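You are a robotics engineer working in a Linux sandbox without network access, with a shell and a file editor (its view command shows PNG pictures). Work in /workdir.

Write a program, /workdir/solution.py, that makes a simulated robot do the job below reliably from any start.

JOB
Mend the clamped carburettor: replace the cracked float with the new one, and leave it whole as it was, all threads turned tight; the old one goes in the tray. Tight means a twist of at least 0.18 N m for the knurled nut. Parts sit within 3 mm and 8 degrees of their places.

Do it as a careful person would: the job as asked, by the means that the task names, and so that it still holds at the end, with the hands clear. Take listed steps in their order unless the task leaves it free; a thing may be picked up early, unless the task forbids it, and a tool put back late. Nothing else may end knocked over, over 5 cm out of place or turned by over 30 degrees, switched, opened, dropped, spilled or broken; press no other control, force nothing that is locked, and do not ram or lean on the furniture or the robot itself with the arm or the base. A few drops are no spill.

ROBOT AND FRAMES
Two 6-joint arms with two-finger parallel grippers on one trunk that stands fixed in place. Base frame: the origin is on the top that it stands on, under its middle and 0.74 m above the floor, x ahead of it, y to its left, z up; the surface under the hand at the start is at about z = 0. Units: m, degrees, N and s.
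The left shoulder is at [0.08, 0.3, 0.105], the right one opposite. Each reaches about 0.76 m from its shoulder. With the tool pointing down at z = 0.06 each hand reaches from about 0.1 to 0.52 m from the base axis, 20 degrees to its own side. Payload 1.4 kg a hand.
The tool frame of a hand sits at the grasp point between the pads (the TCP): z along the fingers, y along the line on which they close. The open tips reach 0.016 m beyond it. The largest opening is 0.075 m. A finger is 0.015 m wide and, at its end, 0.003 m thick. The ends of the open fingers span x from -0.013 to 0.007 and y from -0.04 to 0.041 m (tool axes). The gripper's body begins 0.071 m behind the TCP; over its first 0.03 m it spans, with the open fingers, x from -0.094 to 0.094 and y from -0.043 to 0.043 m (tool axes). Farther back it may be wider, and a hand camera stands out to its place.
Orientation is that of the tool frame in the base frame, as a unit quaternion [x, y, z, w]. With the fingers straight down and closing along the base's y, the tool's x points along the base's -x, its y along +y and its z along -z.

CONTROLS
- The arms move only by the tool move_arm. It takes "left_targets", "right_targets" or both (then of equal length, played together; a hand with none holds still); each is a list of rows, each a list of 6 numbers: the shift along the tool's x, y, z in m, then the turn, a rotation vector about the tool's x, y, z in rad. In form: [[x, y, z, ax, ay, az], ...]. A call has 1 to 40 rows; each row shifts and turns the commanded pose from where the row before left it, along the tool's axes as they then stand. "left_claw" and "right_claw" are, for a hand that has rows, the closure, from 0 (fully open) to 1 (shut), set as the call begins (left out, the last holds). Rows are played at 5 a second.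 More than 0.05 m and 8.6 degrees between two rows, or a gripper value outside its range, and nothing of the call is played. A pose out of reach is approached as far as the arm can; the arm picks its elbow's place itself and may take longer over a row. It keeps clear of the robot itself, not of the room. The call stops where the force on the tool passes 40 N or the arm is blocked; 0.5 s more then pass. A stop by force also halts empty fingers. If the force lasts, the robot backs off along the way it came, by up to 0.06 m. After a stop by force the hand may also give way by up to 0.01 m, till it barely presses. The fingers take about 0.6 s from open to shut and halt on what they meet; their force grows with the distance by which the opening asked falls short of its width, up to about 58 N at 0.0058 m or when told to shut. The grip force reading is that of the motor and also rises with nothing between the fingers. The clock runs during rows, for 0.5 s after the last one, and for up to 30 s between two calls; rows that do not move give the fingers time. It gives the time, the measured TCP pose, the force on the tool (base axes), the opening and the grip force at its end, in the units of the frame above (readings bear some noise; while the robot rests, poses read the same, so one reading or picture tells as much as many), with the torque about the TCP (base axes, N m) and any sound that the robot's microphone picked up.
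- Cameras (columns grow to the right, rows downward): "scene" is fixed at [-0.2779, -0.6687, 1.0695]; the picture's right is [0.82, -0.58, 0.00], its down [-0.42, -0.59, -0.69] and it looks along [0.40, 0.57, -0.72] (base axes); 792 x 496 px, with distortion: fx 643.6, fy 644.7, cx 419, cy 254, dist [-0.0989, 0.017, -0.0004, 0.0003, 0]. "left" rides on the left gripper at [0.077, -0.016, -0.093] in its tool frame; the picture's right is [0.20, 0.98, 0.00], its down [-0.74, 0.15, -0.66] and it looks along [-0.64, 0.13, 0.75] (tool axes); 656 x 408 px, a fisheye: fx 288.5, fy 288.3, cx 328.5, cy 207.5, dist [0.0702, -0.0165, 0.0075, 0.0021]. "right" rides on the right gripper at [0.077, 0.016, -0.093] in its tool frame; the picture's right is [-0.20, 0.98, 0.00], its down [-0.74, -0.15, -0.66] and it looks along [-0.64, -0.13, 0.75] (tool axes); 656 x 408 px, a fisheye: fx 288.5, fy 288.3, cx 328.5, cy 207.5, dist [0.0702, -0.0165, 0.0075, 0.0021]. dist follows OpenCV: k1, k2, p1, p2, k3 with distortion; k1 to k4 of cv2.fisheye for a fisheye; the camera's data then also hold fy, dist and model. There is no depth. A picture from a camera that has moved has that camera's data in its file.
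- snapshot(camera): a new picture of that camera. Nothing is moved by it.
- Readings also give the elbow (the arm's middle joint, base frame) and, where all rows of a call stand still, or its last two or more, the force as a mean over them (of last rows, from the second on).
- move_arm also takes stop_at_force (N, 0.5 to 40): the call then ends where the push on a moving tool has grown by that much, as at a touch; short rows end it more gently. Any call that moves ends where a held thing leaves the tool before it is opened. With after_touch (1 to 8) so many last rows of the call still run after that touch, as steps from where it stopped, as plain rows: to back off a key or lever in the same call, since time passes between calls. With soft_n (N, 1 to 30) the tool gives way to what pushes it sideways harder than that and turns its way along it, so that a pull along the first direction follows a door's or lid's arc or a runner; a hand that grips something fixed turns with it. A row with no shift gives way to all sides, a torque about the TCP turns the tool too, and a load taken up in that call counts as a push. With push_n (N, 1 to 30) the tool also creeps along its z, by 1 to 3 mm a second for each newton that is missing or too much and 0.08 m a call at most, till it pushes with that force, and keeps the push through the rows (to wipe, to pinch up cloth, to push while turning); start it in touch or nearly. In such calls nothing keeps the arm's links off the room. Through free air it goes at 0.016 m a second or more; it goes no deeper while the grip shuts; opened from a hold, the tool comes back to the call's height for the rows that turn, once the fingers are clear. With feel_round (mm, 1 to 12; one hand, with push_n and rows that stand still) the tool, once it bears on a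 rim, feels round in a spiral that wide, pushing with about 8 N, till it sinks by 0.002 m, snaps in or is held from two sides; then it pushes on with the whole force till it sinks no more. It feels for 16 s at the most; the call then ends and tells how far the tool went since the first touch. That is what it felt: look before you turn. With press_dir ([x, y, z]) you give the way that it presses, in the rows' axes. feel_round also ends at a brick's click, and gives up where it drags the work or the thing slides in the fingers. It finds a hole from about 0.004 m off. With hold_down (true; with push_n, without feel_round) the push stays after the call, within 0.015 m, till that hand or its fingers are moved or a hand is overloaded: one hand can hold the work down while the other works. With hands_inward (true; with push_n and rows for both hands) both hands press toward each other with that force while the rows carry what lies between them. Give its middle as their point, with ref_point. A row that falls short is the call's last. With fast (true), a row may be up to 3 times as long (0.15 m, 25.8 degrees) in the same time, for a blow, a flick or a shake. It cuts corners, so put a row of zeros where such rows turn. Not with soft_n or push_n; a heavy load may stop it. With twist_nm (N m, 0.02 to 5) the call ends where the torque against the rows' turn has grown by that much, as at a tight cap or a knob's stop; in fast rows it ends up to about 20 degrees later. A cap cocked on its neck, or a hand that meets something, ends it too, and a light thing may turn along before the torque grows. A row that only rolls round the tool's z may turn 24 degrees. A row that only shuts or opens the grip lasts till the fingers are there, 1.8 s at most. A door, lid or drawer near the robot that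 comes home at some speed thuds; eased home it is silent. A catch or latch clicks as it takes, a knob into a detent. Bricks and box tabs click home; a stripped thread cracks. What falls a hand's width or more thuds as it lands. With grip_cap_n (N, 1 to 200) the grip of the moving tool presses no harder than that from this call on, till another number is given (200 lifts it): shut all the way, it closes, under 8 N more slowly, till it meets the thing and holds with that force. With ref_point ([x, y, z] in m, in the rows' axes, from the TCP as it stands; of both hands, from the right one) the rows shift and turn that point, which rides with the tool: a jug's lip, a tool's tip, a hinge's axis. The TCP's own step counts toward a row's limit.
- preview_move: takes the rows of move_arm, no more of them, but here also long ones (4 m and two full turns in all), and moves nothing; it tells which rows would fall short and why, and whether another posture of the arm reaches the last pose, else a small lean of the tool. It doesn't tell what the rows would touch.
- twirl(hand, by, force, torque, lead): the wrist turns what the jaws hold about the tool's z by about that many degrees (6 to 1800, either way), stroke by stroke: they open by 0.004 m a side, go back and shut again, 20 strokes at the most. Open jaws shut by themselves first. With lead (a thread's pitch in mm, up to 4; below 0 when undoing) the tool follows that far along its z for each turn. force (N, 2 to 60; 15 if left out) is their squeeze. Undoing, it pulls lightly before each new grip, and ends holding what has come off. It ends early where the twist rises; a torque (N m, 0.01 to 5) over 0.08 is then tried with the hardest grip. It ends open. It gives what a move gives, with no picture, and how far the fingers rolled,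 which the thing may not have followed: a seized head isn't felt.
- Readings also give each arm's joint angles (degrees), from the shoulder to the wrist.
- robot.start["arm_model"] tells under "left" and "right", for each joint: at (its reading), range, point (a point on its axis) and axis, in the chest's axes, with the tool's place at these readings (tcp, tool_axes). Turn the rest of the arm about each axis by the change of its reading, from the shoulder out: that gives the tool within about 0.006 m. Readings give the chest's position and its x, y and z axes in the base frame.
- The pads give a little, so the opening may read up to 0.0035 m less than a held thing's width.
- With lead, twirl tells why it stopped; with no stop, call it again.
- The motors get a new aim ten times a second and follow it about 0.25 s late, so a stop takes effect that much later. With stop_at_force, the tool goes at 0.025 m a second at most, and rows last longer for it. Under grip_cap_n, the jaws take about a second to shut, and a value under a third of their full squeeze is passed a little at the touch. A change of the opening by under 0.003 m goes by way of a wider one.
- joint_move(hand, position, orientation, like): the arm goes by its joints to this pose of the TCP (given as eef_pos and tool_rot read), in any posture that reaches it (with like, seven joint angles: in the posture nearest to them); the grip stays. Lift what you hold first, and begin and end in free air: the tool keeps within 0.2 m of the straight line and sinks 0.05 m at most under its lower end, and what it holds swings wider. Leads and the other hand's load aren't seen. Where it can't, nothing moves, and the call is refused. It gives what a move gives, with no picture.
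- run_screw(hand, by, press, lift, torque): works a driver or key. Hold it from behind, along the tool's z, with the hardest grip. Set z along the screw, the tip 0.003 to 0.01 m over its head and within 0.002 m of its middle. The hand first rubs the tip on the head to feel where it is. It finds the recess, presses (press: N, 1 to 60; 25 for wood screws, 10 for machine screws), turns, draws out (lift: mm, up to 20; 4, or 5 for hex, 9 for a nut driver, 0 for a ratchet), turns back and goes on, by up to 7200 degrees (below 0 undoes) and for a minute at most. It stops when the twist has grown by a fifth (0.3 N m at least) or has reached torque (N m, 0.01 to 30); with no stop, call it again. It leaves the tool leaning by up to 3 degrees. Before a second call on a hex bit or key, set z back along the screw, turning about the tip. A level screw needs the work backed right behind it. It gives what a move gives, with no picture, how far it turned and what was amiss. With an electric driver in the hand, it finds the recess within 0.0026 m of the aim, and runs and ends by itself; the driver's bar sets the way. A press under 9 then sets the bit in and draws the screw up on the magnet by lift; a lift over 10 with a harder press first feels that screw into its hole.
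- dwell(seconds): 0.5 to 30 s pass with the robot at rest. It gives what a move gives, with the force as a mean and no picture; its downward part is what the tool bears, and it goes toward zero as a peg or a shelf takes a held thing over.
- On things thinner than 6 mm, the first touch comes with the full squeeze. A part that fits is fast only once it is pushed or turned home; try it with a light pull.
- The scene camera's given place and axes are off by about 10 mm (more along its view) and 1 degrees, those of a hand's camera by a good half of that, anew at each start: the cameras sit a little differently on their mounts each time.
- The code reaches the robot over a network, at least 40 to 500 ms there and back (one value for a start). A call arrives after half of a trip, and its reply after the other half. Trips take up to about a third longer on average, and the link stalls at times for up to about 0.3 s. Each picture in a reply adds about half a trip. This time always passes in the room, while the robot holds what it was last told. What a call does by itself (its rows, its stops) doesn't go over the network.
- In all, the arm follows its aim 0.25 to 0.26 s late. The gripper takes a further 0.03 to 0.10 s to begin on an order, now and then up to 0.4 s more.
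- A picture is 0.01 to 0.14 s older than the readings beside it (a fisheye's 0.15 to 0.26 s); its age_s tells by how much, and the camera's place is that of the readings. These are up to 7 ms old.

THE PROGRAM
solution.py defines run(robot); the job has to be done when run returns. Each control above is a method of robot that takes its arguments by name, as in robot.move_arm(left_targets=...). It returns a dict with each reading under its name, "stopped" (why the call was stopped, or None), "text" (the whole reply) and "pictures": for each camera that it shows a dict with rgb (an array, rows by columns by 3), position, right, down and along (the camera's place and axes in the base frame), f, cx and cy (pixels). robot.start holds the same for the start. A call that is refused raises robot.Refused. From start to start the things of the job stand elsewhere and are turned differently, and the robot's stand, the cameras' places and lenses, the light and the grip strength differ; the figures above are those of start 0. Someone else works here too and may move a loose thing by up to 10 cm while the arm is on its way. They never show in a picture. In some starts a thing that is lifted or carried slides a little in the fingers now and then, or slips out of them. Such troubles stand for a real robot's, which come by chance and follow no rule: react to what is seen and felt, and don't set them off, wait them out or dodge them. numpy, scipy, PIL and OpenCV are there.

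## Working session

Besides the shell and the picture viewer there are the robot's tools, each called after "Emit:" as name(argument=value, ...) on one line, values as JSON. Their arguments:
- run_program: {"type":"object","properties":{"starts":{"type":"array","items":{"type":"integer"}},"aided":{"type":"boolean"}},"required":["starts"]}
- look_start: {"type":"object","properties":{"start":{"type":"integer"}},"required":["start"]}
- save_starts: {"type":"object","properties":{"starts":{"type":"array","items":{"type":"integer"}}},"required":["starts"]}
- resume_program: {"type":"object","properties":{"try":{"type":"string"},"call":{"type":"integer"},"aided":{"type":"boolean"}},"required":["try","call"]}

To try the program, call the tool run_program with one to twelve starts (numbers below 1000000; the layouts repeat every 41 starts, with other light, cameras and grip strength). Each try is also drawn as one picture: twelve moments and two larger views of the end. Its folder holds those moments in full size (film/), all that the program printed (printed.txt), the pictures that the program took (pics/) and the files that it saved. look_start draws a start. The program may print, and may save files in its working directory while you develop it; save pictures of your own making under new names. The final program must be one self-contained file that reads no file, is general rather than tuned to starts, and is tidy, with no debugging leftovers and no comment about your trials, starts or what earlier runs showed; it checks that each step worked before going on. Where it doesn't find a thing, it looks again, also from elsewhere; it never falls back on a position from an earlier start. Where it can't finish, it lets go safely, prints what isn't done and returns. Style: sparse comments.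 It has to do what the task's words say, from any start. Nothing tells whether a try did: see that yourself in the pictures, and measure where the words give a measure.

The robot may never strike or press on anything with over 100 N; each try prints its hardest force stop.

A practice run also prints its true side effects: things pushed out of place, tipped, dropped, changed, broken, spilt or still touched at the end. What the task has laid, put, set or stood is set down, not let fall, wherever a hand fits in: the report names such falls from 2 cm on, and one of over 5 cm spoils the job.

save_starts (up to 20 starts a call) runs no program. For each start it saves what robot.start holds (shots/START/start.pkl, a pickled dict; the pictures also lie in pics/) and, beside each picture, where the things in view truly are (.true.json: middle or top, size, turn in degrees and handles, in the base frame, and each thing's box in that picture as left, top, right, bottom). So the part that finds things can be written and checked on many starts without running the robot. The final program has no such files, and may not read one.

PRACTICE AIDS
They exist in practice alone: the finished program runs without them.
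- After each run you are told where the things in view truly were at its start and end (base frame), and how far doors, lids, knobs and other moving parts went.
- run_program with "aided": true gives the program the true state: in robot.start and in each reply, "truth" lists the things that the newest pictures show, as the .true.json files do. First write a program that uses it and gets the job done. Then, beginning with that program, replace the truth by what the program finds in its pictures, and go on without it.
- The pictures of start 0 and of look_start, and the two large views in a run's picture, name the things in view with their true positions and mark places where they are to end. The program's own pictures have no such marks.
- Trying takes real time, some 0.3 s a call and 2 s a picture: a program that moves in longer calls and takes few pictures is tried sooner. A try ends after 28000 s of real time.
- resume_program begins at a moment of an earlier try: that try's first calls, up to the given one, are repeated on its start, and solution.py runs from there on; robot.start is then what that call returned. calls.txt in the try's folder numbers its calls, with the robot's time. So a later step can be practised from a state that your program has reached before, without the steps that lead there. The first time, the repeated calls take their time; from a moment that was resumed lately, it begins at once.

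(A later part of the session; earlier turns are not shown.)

```bash
cd /workdir; cat src/a_geometry.py src/b_view.py src/c_models.py
```

```text
"""Replace the float of the clamped carburettor.

Each hand camera is calibrated against its own fingers, and the arm's joint offsets against
the carburettor. Parts are located by fitting their outlines to the pictures.
"""
from contextlib import suppress

import cv2
import numpy as np
from scipy.optimize import least_squares
from scipy.spatial.transform import Rotation

MM = 0.001
DEG = np.pi / 180
UP = np.array([0.0, 0.0, 1.0])


class Setback(Exception):
    """A step went wrong, and may be tried again."""


class Blocked(Setback):
    """An arm did not get where it was sent."""


class GiveUp(Exception):
    """The job cannot be carried on."""


# ---------------------------------------------------------------- geometry

def pose(R=None, p=(0, 0, 0)):
    T = np.eye(4)
    if R is not None:
        T[:3, :3] = R
    T[:3, 3] = p
    return T


def inv(T):
    return pose(T[:3, :3].T, -T[:3, :3].T @ T[:3, 3])


def rot(v):
    return cv2.Rodrigues(np.array(v, float))[0]


def rotvec(R):
    return Rotation.from_matrix(R).as_rotvec()


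def apply(T, P):
    return np.asarray(P) @ T[:3, :3].T + T[:3, 3]


def nudge(T, x):
    return T @ pose(rot(x[3:]), x[:3])


def difference(A, B):
    D = inv(A) @ B
    return np.r_[D[:3, 3], rotvec(D[:3, :3])]


def shifted(T, d):
    return pose(T[:3, :3], T[:3, 3] + d)


def farther(T, factor):
    return pose(T[:3, :3], T[:3, 3] * factor)


def rolled(T, turn):
    return T @ pose(rot(UP * turn))


def upright(xy, z=0.0, yaw=0.0):
    return pose(rot(UP * yaw), [xy[0], xy[1], z])


def down(xy, z, yaw, tilt=0.0):
    """Tool pose with the fingers down and the camera looking along yaw; a tilt swings the fingers that way."""
    return upright(xy, z, yaw) @ pose(rot([0, np.pi - tilt, 0]))


def backed(T, distance):
    return T @ pose(None, -UP * distance)


def pointing(yaw, lean=np.pi / 2):
    return np.array([np.cos(yaw) * np.sin(lean), np.sin(yaw) * np.sin(lean), np.cos(lean)])


def leaning(axis, yaw):
    """How far an axis leans from upright towards a heading."""
    return np.arctan2(axis @ pointing(yaw), axis[2])


def heading(T):
    return np.arctan2(-T[0, 1], T[1, 1])


def angle(a, b):
    return float(np.arccos(np.clip(np.dot(a, b), -1, 1)))


def wrap(a):
    return (a + np.pi) % (2 * np.pi) - np.pi


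def unit(v):
    return v / (np.linalg.norm(v, axis=-1, keepdims=True) + 1e-12)


def dist(a, b):
    return float(np.hypot(a[0] - b[0], a[1] - b[1]))


def line(A, B, step, turn=7 * DEG):
    v, d = rotvec(A[:3, :3].T @ B[:3, :3]), B[:3, 3] - A[:3, 3]
    n = int(max(1, np.ceil(np.linalg.norm(d) / step), np.ceil(np.linalg.norm(v) / turn)))
    return [pose(A[:3, :3] @ rot(v * k / n), A[:3, 3] + d * k / n) for k in range(1, n + 1)]


def join(poses, step):
    """Steps through some poses, without those that would stand still."""
    return [T for A, B in zip(poses, poses[1:]) if np.abs(A - B).max() > 1e-6 for T in line(A, B, step)]


def lathe(*profile):
    """Points of a solid of revolution, from (radius, height) pairs in mm."""
    a = np.linspace(0, 2 * np.pi, 72, endpoint=False)
    return np.vstack([np.c_[r * np.cos(a), r * np.sin(a), np.full(len(a), z)] for r, z in profile]) * MM


def box(length, width, bottom, top):
    return np.array([(x * length / 2, y * width / 2, z)
                     for x in (-1, 1) for y in (-1, 1) for z in (bottom, top)]) * MM


# ---------------------------------------------------------------- pictures

def sample(image, uv):
    uv = np.asarray(uv, np.float32)
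    return cv2.remap(image, uv[..., 0], uv[..., 1], cv2.INTER_LINEAR, borderMode=cv2.BORDER_REPLICATE)


class View:
    """A picture with its lens, its place (T) and a few colour channels."""

    def __init__(self, picture):
        rgb = np.asarray(picture['rgb'])[..., :3].astype(np.float32)
        self.size = np.array(rgb.shape[1::-1])
        self.f = np.array([picture['f'], picture.get('fy', picture['f'])])
        self.centre = np.array([picture['cx'], picture['cy']])
        self.k = np.array(picture.get('dist', np.zeros(5)), float)
        self.fisheye = picture.get('model') == 'fisheye'
        axes = np.array([picture['right'], picture['down'], picture['along']]).T
        self.T = pose(Rotation.from_matrix(axes).as_matrix(), picture['position'])
        self.rgb = rgb
        r, g, b = np.moveaxis(rgb, 2, 0)
        total = r + g + b + 30
        self.channels = {'colour': rgb * 0.6, 'yellow': (r + g) / 2 - b, 'red': r - g, 'light': total / 3,
                         'gold': 300 * (g - b) / total, 'scarlet': 300 * (r + b - 2 * g) / total,
                         'pale': 60 * np.log(b + 25), 'dark': -60 * np.log(np.maximum(1.3 * r - 0.3 * b, 0) + 25)}
        self.hidden = np.zeros(rgb.shape[:2], np.uint8)

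    def project(self, P):
        P, k = np.asarray(P, float), self.k
        if self.fisheye:
            r = np.hypot(P[..., 0], P[..., 1]) + 1e-12
            t = np.minimum(np.arctan2(r, P[..., 2]), 1.6)
            u = t * t
            xy = P[..., :2] * (t * (1 + u * (k[0] + u * (k[1] + u * (k[2] + u * k[3])))) / r)[..., None]
        else:
            depth = np.maximum(P[..., 2], 1e-3)
            x, y = P[..., 0] / depth, P[..., 1] / depth
            u = np.minimum(x * x + y * y, 2.0)
            g = 1 + u * (k[0] + u * (k[1] + u * k[4]))
            xy = np.stack([x * g + 2 * k[2] * x * y + k[3] * (u + 2 * x * x),
                           y * g + k[2] * (u + 2 * y * y) + 2 * k[3] * x * y], -1)
        return np.clip(xy * self.f + self.centre, -4000, 4000)

    def pixels(self, T, P):
        return self.project(apply(T, P))

    def rays(self, uv):
        uv = np.asarray(uv, float).reshape(-1, 1, 2)
        K = np.array([[self.f[0], 0, self.centre[0]], [0, self.f[1], self.centre[1]], [0, 0, 1]])
        undistort = cv2.fisheye.undistortPoints if self.fisheye else cv2.undistortPoints
        xy = undistort(uv, K, self.k).reshape(-1, 2)
        return unit(np.c_[xy, np.ones(len(xy))])

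    def shows(self, uv, mask=None):
        mask = self.hidden if mask is None else mask
        ij = np.round(uv).astype(int)
        inside = ((ij > 3) & (ij < self.size - 4)).all(-1)
        if self.fisheye:
            inside &= np.linalg.norm((uv - self.centre) / self.f, axis=-1) < 1.15
        ij = np.clip(ij, 0, self.size - 1)
        return inside & (mask[ij[..., 1], ij[..., 0]] == 0)

    def corners(self, T, solid):
        C = apply(T, solid)
        flat = C[:, :2] / np.maximum(C[:, 2:], 5 * MM)
        return solid[cv2.convexHull((flat * 1000).astype(np.float32), returnPoints=False)[:, 0]]

    def trace(self, T, corners, step=2.5, closed=True):
        """Evenly spaced points along a polyline, with their normals in the picture."""
        if closed:
            corners = np.vstack([corners, corners[:1]])
        s = np.r_[0, np.cumsum(np.linalg.norm(np.diff(self.pixels(T, corners), axis=0), axis=1))]
        u = np.arange(min(step, s[-1]) / 2, s[-1] + 1e-9, step)
        before, P, after = (np.stack([np.interp(u + o, s, c) for c in corners.T], 1) for o in (-1, 0, 1))
        t = unit(self.pixels(T, after) - self.pixels(T, before))
        return P, np.c_[t[:, 1], -t[:, 0]]

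    def outline(self, T, solid, step=2.5):
        return self.trace(T, self.corners(T, solid), step)

    def cover(self, mask, T, solid, grow=2):
        polygon = [np.round(self.pixels(T, self.outline(T, solid, 4)[0])).astype(np.int32)]
        cv2.fillPoly(mask, polygon, 1)
        if grow:
            cv2.polylines(mask, polygon, True, 1, 2 * grow)
        return mask

    def edges(self, channel, uv, normal, reach):
        """Offset and strength of the best edge along each normal; one-valued channels must fall outward."""
        d = np.arange(-reach - 2, reach + 2.01, 0.5)
        across = normal[:, ::-1] * [1, -1]
        along = uv[:, None] + normal[:, None] * d[:, None]
        profile = sum(sample(self.channels[channel], along + across[:, None] * o) for o in (-1, 0, 1)) / 3
        g, d = profile[:, :-3] - profile[:, 3:], (d[:-3] + d[3:]) / 2
        g = np.linalg.norm(g, axis=2) if g.ndim == 3 else np.maximum(g, 0)
        peak = (g[:, 1:-1] >= g[:, :-2]) & (g[:, 1:-1] > g[:, 2:])
        score = np.sqrt(g[:, 1:-1]) * peak * np.exp(-0.5 * (d[1:-1] / (0.9 * reach)) ** 2)
        rows, i = np.arange(len(uv)), score.argmax(1) + 1
        left, mid, right = g[rows, i - 1], g[rows, i], g[rows, i + 1]
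        offset = d[i] + 0.25 * (left - right) / np.minimum(left - 2 * mid + right, -1e-6)
        found = score.max(1) > 0
        return np.where(found, offset, 0), np.where(found, mid, 0)

    def contrast(self, channel, inside, outside):
        key = channel + ' blurred'
        if key not in self.channels:
            self.channels[key] = cv2.GaussianBlur(self.channels[channel], (0, 0), 1.0)
        g = sample(self.channels[key], inside) - sample(self.channels[key], outside)
        return np.linalg.norm(g, axis=2) if g.ndim == 3 else g

    def roughness(self, uv):
        return np.max([self.contrast('colour', uv[None] - d, uv[None] + d) for d in np.eye(2) * 2], 0)


class Fit:
    """Pose (T, in the camera's frame) at which a model's edges lie on those of a picture."""

    def __init__(self, view, model, guess, spread, search=0, reaches=(6, 4, 3, 2, 2)):
        self.view, self.model, self.T = view, model, guess
        self.support, self.shares, self.count, self.contrast = 0.0, [], 0, 0.0
        prior = 1 / np.asarray(spread) ** 2
        if search:
            self.slide(search)
        for reach in reaches:
            edges = self.visible()
            if sum(len(e[0]) for e in edges) < 12:
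                return
            self.refine(edges, guess, prior, reach)

    def visible(self):
        edges = []
        for P, normal, channel, mask in self.model(self.view, self.T):
            keep = self.view.shows(self.view.pixels(self.T, P), mask)
            edges.append((P[keep], normal[keep], channel))
        return edges

    def slide(self, radius):
        steps = np.arange(-radius, radius + 0.1, 1.5)
        shifts = np.stack(np.meshgrid(steps, steps), -1).reshape(-1, 1, 2)
        edges = [(self.view.pixels(self.T, P), n, c) for P, n, c in self.visible() if len(P)]
        if not edges:
            return
        score = sum(np.clip(self.view.contrast(c, uv + shifts - 1.5 * n, uv + shifts + 1.5 * n), 0, 20).sum(1)
                    for uv, n, c in edges)
        score *= 1 - 0.15 * (shifts[:, 0] ** 2).sum(1) / radius ** 2
        uv = np.vstack([e[0] for e in edges])
        self.contrast = score.max() / max(len(uv), 25)
        before, after = self.view.rays([uv.mean(0), uv.mean(0) + shifts[score.argmax(), 0]])
        self.T = pose(rot(np.cross(before, after))) @ self.T

    def refine(self, edges, guess, prior, reach):
        view = self.view
        found = [view.edges(c, view.pixels(self.T, P), n, reach) for P, n, c in edges if len(P)]
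        offset, strength = (np.concatenate(a) for a in zip(*found))
        P, normal = np.vstack([e[0] for e in edges]), np.vstack([e[1] for e in edges])
        target = view.pixels(self.T, P) + normal * offset[:, None]

        def miss(T):
            return ((view.pixels(T, P) - target) * normal).sum(1)

        for _ in range(3):
            r = miss(self.T)
            J = np.array([miss(nudge(self.T, e * 1e-5)) - r for e in np.eye(6)]) / 1e-5
            weight = np.clip(strength / 12, 0, 1) / (1 + (r / (0.25 * reach)) ** 2)
            pull = J * weight @ r + prior * difference(guess, self.T)
            self.T = nudge(self.T, -np.linalg.solve(J * weight @ J.T + np.diag(prior), pull))
        hit = (np.abs(miss(self.T)) < 0.8) & (strength > 4)
        groups = np.split(hit, np.cumsum([len(e[0]) for e in edges])[:-1])
        self.shares = [g.mean() if len(g) else 0.0 for g in groups]
        self.support, self.count = hit.mean(), len(hit)


def best(fits):
    return max(fits, key=lambda fit: fit.support)


# ---------------------------------------------------------------- shapes

# A finger's silhouette in mm: along the tool's x, outward from the pad, along the tool's z.
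FINGER_BACK = np.array([(6.8, 1.8, 14), (6.7, 2.7, 10), (6.9, 4.3, 0), (7, 5.3, -6), (7.2, 6.2, -12),
                        (7.6, 10.8, -24), (8, 16.3, -38), (7.1, 22.8, -52)]) * MM
FINGER_PAD = np.array([(-49.5, 0.6, -42), (-41.8, 0.8, -29), (-31.7, 0.3, -17), (-23.6, -0.1, -7),
                       (-17.5, -0.4, 1), (-11.3, -0.4, 8), (-7.3, -0.3, 13)]) * MM
FINGER_TIP = np.array([(5.8, 0.4, 16), (5.8, 2, 16)]) * MM
FINGER_ROOT = np.array([(8, 26, -70), (8, 0, -70), (-75, 0, -70), (-75, 20, -70)]) * MM
RAIL = np.array([(0.8, -25, -69.4), (0.8, -7, -69.4)]) * MM
TIP = 0.016
TIP_CORNERS = np.array([(-7, 0, 15), (7, 0, 16)]) * MM
OPEN = 0.075


def finger(points, side, width):
    return points * [1, side, 1] + [0, side * width / 2, 0]


def gripper_model(width, far):
    """Edges of both fingers; far is the side (+1 or -1 along y) of the one farther from the camera."""
    def model(view, T):
        lines = [(finger(FINGER_BACK, s, width), s, 3) for s in (-1, 1)]
        lines += [(finger(FINGER_TIP, s, width), s, 0.6) for s in (-1, 1)]
        lines += [(finger(FINGER_PAD, s, width), s, 3) for s in (-1, 1) if s == far or width > 0.06]
        if width > 0.07:
            lines.append((finger(RAIL, far, 0), far, 5))
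        return [(*view.trace(T, P[::s], step, closed=False), 'dark', None) for P, s, step in lines]
    return model


def cover_fingers(view, T, width):
    solid = np.vstack([FINGER_BACK, FINGER_BACK * [1, 0, 1], FINGER_PAD, FINGER_TIP, FINGER_ROOT])
    for side in (-1, 1):
        for piece in (solid[:, 2] > -0.013, solid[:, 2] < -0.005):
            view.cover(view.hidden, T, finger(solid[piece], side, width))
    view.cover(view.hidden, T, box(16, 130, -100, -63))
```

```bash
cd /workdir; cat src/d_search.py src/e_arm.py
```

```text
# ---------------------------------------------------------------- searching

def frame(length, width, height, margin):
    """Pairs of points just inside and just outside a level rectangle (mm)."""
    t = np.linspace(-0.8, 0.8, 6)
    sides = [(np.c_[t, np.full(6, s)], (0, s)) for s in (-1, 1)] + [(np.c_[np.full(6, s), t], (s, 0)) for s in (-1, 1)]
    return [np.vstack([np.c_[p * [length / 2, width / 2] + np.multiply(n, way * margin), np.full(6, height)]
                       for p, n in sides]) * MM for way in (-1, 1)]


def ring(radius, near, far, margin):
    """Such pairs round a drum that is seen from +x, with the heights of its near and far outline."""
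    a = np.linspace(0, 2 * np.pi, 14, endpoint=False)
    z = far + (near - far) * np.clip(0.5 + 2 * np.cos(a), 0, 1)
    return [np.c_[r * np.cos(a), r * np.sin(a), z] * MM for r in (radius - margin, radius + margin)]


def grid(centre, half, step):
    x, y = (c + np.arange(-h, h + 1e-9, step) for c, h in zip(centre, np.broadcast_to(half, 2)))
    return np.stack(np.meshgrid(x, y), -1).reshape(-1, 2)


def likeness(view, pattern, xy, yaw, floor):
    """How well a pattern of contrasts shows at each of many places on a floor, from -1 to 1."""
    if yaw is None:
        yaw = np.arctan2(*(view.T[:2, 3] - xy).T[::-1])
    turn = np.exp(1j * np.broadcast_to(yaw, len(xy)))[:, None]
    score = 0
    for channel, full, weight, pair in pattern:
        pixels = []
        for P in pair:
            flat = (P[:, 0] + 1j * P[:, 1]) * turn + (xy[:, :1] + 1j * xy[:, 1:])
            z = np.broadcast_to(P[:, 2] + floor, flat.shape)
            pixels.append(view.pixels(inv(view.T), np.dstack([flat.real, flat.imag, z])))
        seen = view.shows(pixels[0]) & view.shows(pixels[1])
        score += weight * (np.clip(view.contrast(channel, *pixels) / full, -1, 1) * seen).mean(1)
    return score


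def sweep(view, pattern, places, yaws=(None,), count=3, floor=0.0):
    """The best few (score, pose) of a pattern among the places."""
    chunks = np.array_split(places, 1 + len(places) // 4000)
    score = np.array([np.concatenate([likeness(view, pattern, xy, yaw, floor) for xy in chunks]) for yaw in yaws])
    top, which, found = score.max(0), score.argmax(0), []
    for _ in range(count):
        i = top.argmax()
        found.append((top[i], upright(places[i], floor, yaws[which[i]] or 0)))
        top[np.linalg.norm(places - places[i], axis=1) < 0.025] = -1
    return found


def likeliest(found, least):
    """The places of the best two distinct finds with more than some score."""
    places = []
    for score, T in sorted(found, key=lambda f: -f[0]):
        if score > least and all(dist(T[:3, 3], xy) > 0.05 for xy in places):
            places.append(T[:2, 3])
    return places[:2]


def on_leaflet(pair, x, y):
    return [apply(pose(rot([60 * DEG, 0, 0]), UP * 8 * MM), P + [x * MM, y * MM, 0]) for P in pair]


LEAFLET = np.array([(x, y, z) for x in (-210, 210) for y, z in ((-3, 0), (145, 265), (190, 0))]) * MM
LEAFLET_PATTERN = [('pale', 25, 0.5, on_leaflet(frame(420, 290, 0, 9), 0, 145)),
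                   ('gold', 60, 0.25, on_leaflet(frame(122, 98, 0, 8), 135, 59)),
                   ('pale', 60, 0.25, on_leaflet(frame(122, 98, 0, 8), 135, 59)[::-1])]
PLATE_PATTERN = [('gold', 30, 1, frame(120, 100, 5, 9))]
TRAY_PATTERN = [('scarlet', 40, 1, frame(110, 90, 12, 12))]
BENCH = (0.24, 0.0), (0.22, 0.46)
TRAY = np.vstack([box(110, 80, 0, 24), box(100, 90, 0, 24), box(107, 87, 0, 24)])
TRAY_FLOOR = 0.004
GASKET = 0.066
STUD_TOP = 0.106
BODY = np.vstack([lathe((29, 58), (29, 68)), box(44, 80, 20, 52)])


def tray_model(view, T):
    return [(*view.outline(T, TRAY), 'red', None)]


# Ways in which the top of a fallen part may point.
SIDEWAYS = [pointing(yaw) for yaw in np.arange(0, 360, 30) * DEG]
ANY_WAY = [UP, -UP] + [pointing(yaw, lean * DEG) for lean in (22, 90, 158) for yaw in np.arange(0, 360, 45) * DEG]


class Part:
    """A round loose part; its frame stands at the middle of its underside."""

    def __init__(self, name, profile, holes, pattern, finish, seat, play):
        self.name, self.pattern, self.finish = name, pattern, finish
        self.solid = lathe(*profile)
        self.radius, self.height = self.solid[:, [0, 2]].max(0)
        self.opening = min(2 * self.radius + 0.028, OPEN)
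        self.holes = [lathe(hole) for hole in holes]
        self.blind = len(holes) == 1
        self.reversible = not self.blind and holes[0][0] == holes[1][0]
        self.seat, self.play = seat * MM, play * MM
        self.place, self.lift = None, 0.0
        self.fallen, self.axis, self.duds = False, None, []

    def lose(self, near):
        self.place, self.fallen, self.axis = np.array(near[:2]), True, None

    def centre(self, T):
        return apply(T, UP * self.height / 2)

    def posed(self, centre, axis):
        R = rot(UP * np.arctan2(axis[1], axis[0])) @ rot([0, angle(axis, UP), 0])
        return pose(R, centre - axis * self.height / 2)

    def silhouette(self, view, T):
        return [(*view.outline(T, self.solid, 2), 'colour', None)]

    def model(self, view, T):
        facing = unit(inv(T)[:3, 3] - UP * self.height / 2)[2]
        holes = [hole for hole in self.holes if facing * np.sign(hole[0, 2] - self.height / 2) > 0.3]
        return self.silhouette(view, T) + [(*view.outline(T, hole, 1.5), 'colour', None) for hole in holes]

    def merit(self, fit):
        """A fit's support, less what speaks against it in the colour and grain within the outline."""
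        view, (*tints, grain) = fit.view, self.finish
        inside = cv2.erode(view.cover(np.zeros_like(view.hidden), fit.T, self.solid, 0), np.ones((5, 5), np.uint8))
        uv = np.argwhere(inside)[:, ::-1]
        uv = uv[view.shows(uv)]
        if len(uv) < 20 or fit.count < 25:
            return 0.0
        tint = np.abs(np.subtract([np.median(sample(view.channels[c], uv[None])) for c in ('gold', 'scarlet')], tints))
        rough = np.percentile(view.roughness(uv), 40) - grain
        return fit.support - np.maximum(tint - [7, 20], 0).sum() / 40 - max(rough, 0) / 20

    def candidates(self, view, places):
        found = sweep(view, self.pattern, places, count=4)
        if self.fallen:
            channel, full = self.pattern[0][:2]
            side = [(channel, full, 1, frame(self.height / MM, 2 * self.radius / MM, self.radius / MM, 4))]
            found += sweep(view, side, places[::2], np.arange(0, 180, 30) * DEG)
        return [(score, T[:3, 3] + UP * self.height / 2) for score, T in found if score > (0.3 if self.fallen else 0.4)]

    def fit(self, view, centre, axis, *options):
        standing, lying = [0.02, 0.02, 0.006, 0.7 * DEG, 0.7 * DEG], [0.006, 0.02, 0.02, 10 * DEG, 1.5 * DEG]
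        spread = (standing if abs(axis[2]) > 0.5 else lying) + [1e-4]
        return Fit(view, self.model, inv(view.T) @ self.posed(centre, axis), spread, *options)

    def fits(self, view, centre):
        """Fits of the part round a likely centre: upright, or also upside down and on its side once it has fallen."""
        ray = centre - view.T[:3, 3]
        ray, starts = ray / ray[2], [(centre, UP)]
        if self.fallen:
            lying = centre + ray * (self.radius - self.height / 2)
            sides = sorted(SIDEWAYS, key=lambda axis: -self.fit(view, lying, axis, 9, ()).contrast)
            starts += [(centre, -UP)] + [(lying, axis) for axis in sides[:4]]
        for start, axis in starts:
            yield best(self.fit(view, start + ray * z * MM, axis, 7 if self.fallen else 4) for z in (0, 6, -6, 12, -12))

    def loose_fits(self, view, centres):
        """Fits of the part leaning any way, round some likely centres."""
        rough = [Fit(view, self.model, inv(view.T) @ self.posed(centre, axis), np.ones(6), 12, ())
                 for centre in centres for axis in ANY_WAY]
        for start in sorted(rough, key=lambda fit: -fit.contrast)[:10]:
            yield best(Fit(view, self.model, farther(start.T, factor), [8 * MM] * 3 + [8 * DEG] * 2 + [1e-4], 3)
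                       for factor in (0.94, 1, 1.06))

    def top(self, view, T):
        """Which way the top of a fitted part points; only its dark hole tells the ends of a blind nut apart."""
        axis, centre = T[:3, 2], self.centre(T)
        facing = axis @ unit(view.T[:3, 3] - centre)
        if self.blind and abs(facing) > 0.3:
            face = inv(view.T) @ self.posed(centre, axis * np.sign(facing)) @ pose(None, UP * self.height)
            core, rim = (sample(view.channels['light'], view.pixels(face, lathe((r, 0)))[None]) for r in (2.6, 5.8))
            dbg('hole', np.percentile(core / (rim + 1), 75), abs(facing))
            return axis * np.sign(facing) * (-1 if np.percentile(core / (rim + 1), 75) < 0.84 else 1)
        if self.blind or self.reversible:
            return axis * np.sign(axis @ (UP if self.axis is None or abs(axis[2]) > 0.5 else self.axis) or 1)
        return axis


def make_parts():
    knob = (10.1, 0), (12.55, 2.5), (12.55, 14.5), (12.3, 14.9)
    bell = (25.9, 0), (25.9, 1), (25, 29), (23.5, 32.5), (20, 34)
    drum = (17.5, 0), (19.3, 0.7), (20, 2.5), (20.5, 11), (20, 19.5), (19.3, 21.3), (17.5, 22)
    bore = (7, 0.7), (7, 21.3)
    nut = Part('nut', knob, [(4.2, 0)], [('gold', 30, 1, ring(12.5, 1, 14, 3))], finish=(60, -35, 40), seat=100, play=0.03)
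    cup = Part('cup', bell, [(24.5, 0), (5.2, 34)],
               [('pale', 30, 0.6, ring(24, 30, 33, 5)), ('pale', 40, 0.4, ring(6, 34, 34, 4)[::-1])],
               finish=(5, -2, 20), seat=66, play=0.1)
    old = Part('cracked float', drum, bore,
               [('dark', 12, 0.4, ring(20, 1, 20, 4)), ('light', 25, 0.6, ring(8, 22, 22, 5)[::-1])],
               finish=(26, -6, 8), seat=66, play=0.4)
    new = Part('new float', drum, bore, [('gold', 30, 1, ring(20, 1, 20, 4))], finish=(61, -32, 35), seat=66, play=0.4)
    return nut, cup, old, new


def carburettor_model(mounted):
    """Edges of the carburettor with these parts on it (float, cup, nut), from the top down."""
    stud = (4.7, 104.7), (3.4, 106)
    raised = [part.solid + UP * (part.seat + part.lift) for part in mounted]
    gasket = lathe((26.3, 66)), 'red'
    layers = [lambda: [(lathe((5.6, 66), (5.6, 94), *stud), 'yellow'), gasket],
              lambda: [(lathe((5.6, 88), (5.6, 94), *stud), 'colour'), (raised[0], None), gasket],
              lambda: [(lathe((4.7, 100), *stud), 'yellow'), (raised[1], 'colour')],
              lambda: [(raised[2], 'yellow'), (raised[1], 'colour')]][len(mounted)]()
    layers += [(BODY, None), (box(120, 100, 0, 8), 'yellow')]

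    def model(view, T):
        mask, edges = view.hidden.copy(), []
        for solid, channel in layers:
            if channel:
                edges.append((*view.outline(T, solid, 2), channel, mask.copy()))
            view.cover(mask, T, solid)
        return edges
    return model


# ---------------------------------------------------------------- arms

JOINTS = [0, 1, 3, 4, 5, 6]
FRICTION = np.radians([0.65, 1.05, 1.15, 1.5, 1.3, 1.5])


class Chain:
    """Kinematics of one arm, from the robot's own model."""

    def __init__(self, start, side):
        model = start['arm_model'][side]
        chest = pose(np.array(start['chest axes']).T, start['chest position'])
        self.zero = np.radians(model['at'])[JOINTS]
        self.low, self.high = np.radians(np.add(model['range'], [2.5, -2.5]))[JOINTS].T
        self.points = apply(chest, model['point'])[JOINTS]
        self.axes = unit(np.array(model['axis'])[JOINTS] @ chest[:3, :3].T)
        self.tool = chest @ pose(Rotation.from_matrix(np.array(model['tool_axes']).T).as_matrix(), model['tcp'])
        self.base = self.points[0, :2]

    def links(self, q):
        T = [np.eye(4)]
        for axis, point, angle in zip(self.axes, self.points, q - self.zero):
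            R = rot(axis * angle)
            T.append(T[-1] @ pose(R, point - R @ point))
        return np.array(T)

    def forward(self, q):
        return self.links(q)[-1] @ self.tool

    def solve(self, T, q, offsets=0.0, limited=True):
        """Joint readings for a tool pose; at a joint's limit the tool leans rather than miss the point."""
        weight = np.array([1, 1, 1, 0.01, 0.01, 0.01])
        low, high = (self.low, self.high) if limited else (-np.inf, np.inf)
        for _ in range(25):
            L = self.links(q + offsets)
            F = L[-1] @ self.tool
            axes = np.einsum('kij,kj->ki', L[:6, :3, :3], self.axes)
            points = np.einsum('kij,kj->ki', L[:6, :3, :3], self.points) + L[:6, :3, 3]
            J = np.c_[np.cross(axes, F[:3, 3] - points), axes] * weight
            error = np.r_[T[:3, 3] - F[:3, 3], rotvec(T[:3, :3] @ F[:3, :3].T)] * weight
            step = np.linalg.solve(J @ J.T + 1e-9 * np.eye(6), J @ error)
            J[((q >= high) & (step > 0)) | ((q <= low) & (step < 0))] = 0
            step = np.linalg.solve(J @ J.T + 1e-9 * np.eye(6), J @ error)
            size = np.abs(step).max()
            q = np.clip(q + step * min(1, 0.4 / (size + 1e-12)), low, high)
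            if size < 2e-4:
                break
        return q

    def bearing(self, xy):
        return np.arctan2(xy[1] - self.base[1], xy[0] - self.base[0])

    def posture(self, T, offsets=0.0):
        """Like solve, but from scratch."""
        q, bearing = self.zero.copy(), self.bearing(T[:3, 3])
        swing = bearing - self.bearing(self.tool[:3, 3])
        q[0] += swing * self.axes[0, 2]
        q[5] += wrap(heading(T) - heading(self.tool) - swing) * self.axes[5, 2]
        return self.solve(T, np.clip(q, self.low, self.high), offsets)


class Arm:
    """One arm with its camera. Poses are true ones: the joint readings plus their offsets."""

    def __init__(self, robot, side):
        self.robot, self.side = robot, side
        self.chain = Chain(robot.start, side)
        self.offsets = np.zeros(6)
        self.friction = np.array([FRICTION, FRICTION])
        self.load = self.grip = self.dropped = None
        self.snags = []
        self.astray = self.closed = self.short = False
        self.note(robot.start)
        self.command = self.reported
        self.camera = self.find_camera(View(robot.start['pictures'][side]))

    def note(self, reply):
        side = self.side
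        self.reported = pose(Rotation.from_quat(reply[side + '_tool_rot']).as_matrix(), reply[side + '_eef_pos'])
        self.q = self.chain.solve(self.reported, np.radians(reply[side + '_joint angles'])[JOINTS], limited=False)
        self.width = reply[side + '_width']
        self.force, self.torque = np.array(reply[side + '_ft_force']), np.array(reply[side + '_wrist_torque'])

    @property
    def tool(self):
        return self.chain.forward(self.q + self.offsets)

    @property
    def carried(self):
        return self.tool @ self.grip

    @property
    def pitch(self):
        """How far the load leans away from the camera when the fingers point straight down."""
        return np.arctan2(-self.grip[0, 2], -self.grip[2, 2])

    def hold(self, part, where):
        """Note a load that lay at a true pose as the fingers closed; they centre it and set it square to the pads."""
        seen = inv(self.tool) @ where
        axis = unit(seen[:3, 2] * [1, 0, 1])
        R = rot([0, np.arctan2(axis[0], axis[2]), 0])
        self.load, self.grip = part, pose(R, part.centre(seen) * [1, 0, 1] - axis * part.height / 2)
        part.place, part.duds = None, []

    def find_camera(self, view):
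        """The camera's place on the hand, from where it sees the open fingers."""
        nominal = inv(view.T) @ self.reported
        model = gripper_model(OPEN, 1 if self.side == 'left' else -1)
        P, normal = (np.vstack(a) for a in list(zip(*model(view, nominal)))[:2])
        shifts = (np.indices((15, 15, 15)).reshape(3, -1, 1).T.swapaxes(0, 1) - 7) * 2 * MM
        uv = view.pixels(nominal, P + shifts)
        score = np.clip(view.contrast('dark', uv - 3 * normal, uv + 3 * normal), -10, 15).mean(1)
        guess = nominal @ pose(None, shifts[score.argmax(), 0])
        fit = Fit(view, model, guess, [6 * MM] * 3 + [0.7 * DEG] * 3, reaches=(8, 8, 6, 4, 3, 2, 2))
        dbg('camera', self.side, fit.support, difference(nominal, fit.T) * 1000)
        return inv(fit.T)

    def offsets_for(self, tool):
        return self.chain.solve(tool, self.q + self.offsets, limited=False) - self.q

    def look(self):
        view = View(self.robot.snapshot(camera=self.side)['pictures'][self.side])
        view.T = self.tool @ self.camera
        cover_fingers(view, inv(self.camera), self.width)
        dbg_view(self, view)
        return view

    def lean(self, T):
        """How far the tool would fall short of a pose, as an angle."""
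        F = self.chain.forward(self.chain.posture(T, self.offsets) + self.offsets)
        return angle(F[:3, 2], T[:3, 2]) + np.linalg.norm(F[:3, 3] - T[:3, 3]) / 0.1

    def play(self, path, opening=None, **options):
        """Command reported poses as they are. False if the robot ended the move early."""
        rows, whole, stopped = [], True, ''
        for T in path:
            only_rolls = np.abs(difference(self.command, T)[:5]).max() < 1e-9
            for step in line(self.command, T, 0.045, (20.1 if only_rolls else 8.4) * DEG):
                rows.append(difference(self.command, step).round(8).tolist())
                self.command = step
        if opening is not None:
            options[self.side + '_claw'] = float(np.clip(1 - opening / OPEN, 0, 1))
            self.closed = opening == 0
        while rows and whole:
            reply = self.robot.move_arm(**{self.side + '_targets': rows[:40]}, **options)
            self.note(reply)
            rows, stopped = rows[40:], reply['stopped'] or ''
            self.short = any('reach' in key for key in reply)
            whole = not stopped and not self.short
        if not whole:
            self.command, self.astray = self.reported, True
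        if self.load and (self.width < 2 * self.load.radius - 6 * MM or 'left the tool' in stopped):
            self.dropped, self.load = self.load, None
            self.dropped.lose(self.tool[:3, 3])
            raise Setback(f'the {self.dropped.name} slipped from the fingers')
        return whole

    def roll(self, turn, **options):
        """Turn about the tool's own axis; clockwise from above counts positive."""
        return self.play([rolled(self.command, turn * share) for share in (0.5, 1, 1, 1)], **options)

    def follow(self, poses, free=True, **options):
        """Pass through true poses, with each joint's command led by its friction."""
        Q = [self.q]
        for T in poses or [self.tool]:
            Q.append(self.chain.solve(T, Q[-1], self.offsets))
        steps = np.diff(Q, axis=0)
        led = Q[1:] + np.where(steps > 0, *self.friction) * np.tanh(steps / (0.08 * DEG))
        whole = self.play([self.chain.forward(q) for q in (*led, led[-1], Q[-1])], **options)
        dbg_follow(self, Q, led, free and whole)
        if self.short or free and not whole:
            self.snags += poses[-1:]
        if free and not whole:
            raise Blocked('the arm was held up')
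        if free:
            for j in np.flatnonzero((np.abs(steps[-1]) > 0.1 * DEG) & (np.abs(steps[-3:].sum(0)) > 0.6 * DEG)):
                way = int(steps[-1, j] < 0)
                lag = np.clip((led[-1, j] - self.q[j]) * np.sign(steps[-1, j]), 0.3 * DEG, 2.2 * DEG)
                self.friction[way, j] += 0.25 * (lag - self.friction[way, j])
        return whole

    def glide(self, T, step=6 * MM, **options):
        return self.follow(line(self.tool, T, step), **options)

    def relax(self, **options):
        """Stop pressing on whatever the tool touches."""
        self.play([self.reported], **options)

    def resume(self):
        """After an early stop, tie the commanded pose to a known one again; only in free air."""
        if self.astray:
            T = self.reported
            self.note(self.robot.joint_move(hand=self.side, position=T[:3, 3].tolist(),
                                            orientation=Rotation.from_matrix(T[:3, :3]).as_quat().tolist()))
            self.command, self.astray = T, False

    def shut(self, part, squeeze):
        """Close the fingers, and tell whether they met something of the part's width."""
        self.play([self.command], opening=0, grip_cap_n=squeeze)
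        dbg('shut', part.name, self.width)
        return -4 * MM < self.width - 2 * part.radius < 2.5 * MM

    def release(self):
        self.load = None
        self.play([self.command], opening=max(self.width, 0.025) + 16 * MM)
```

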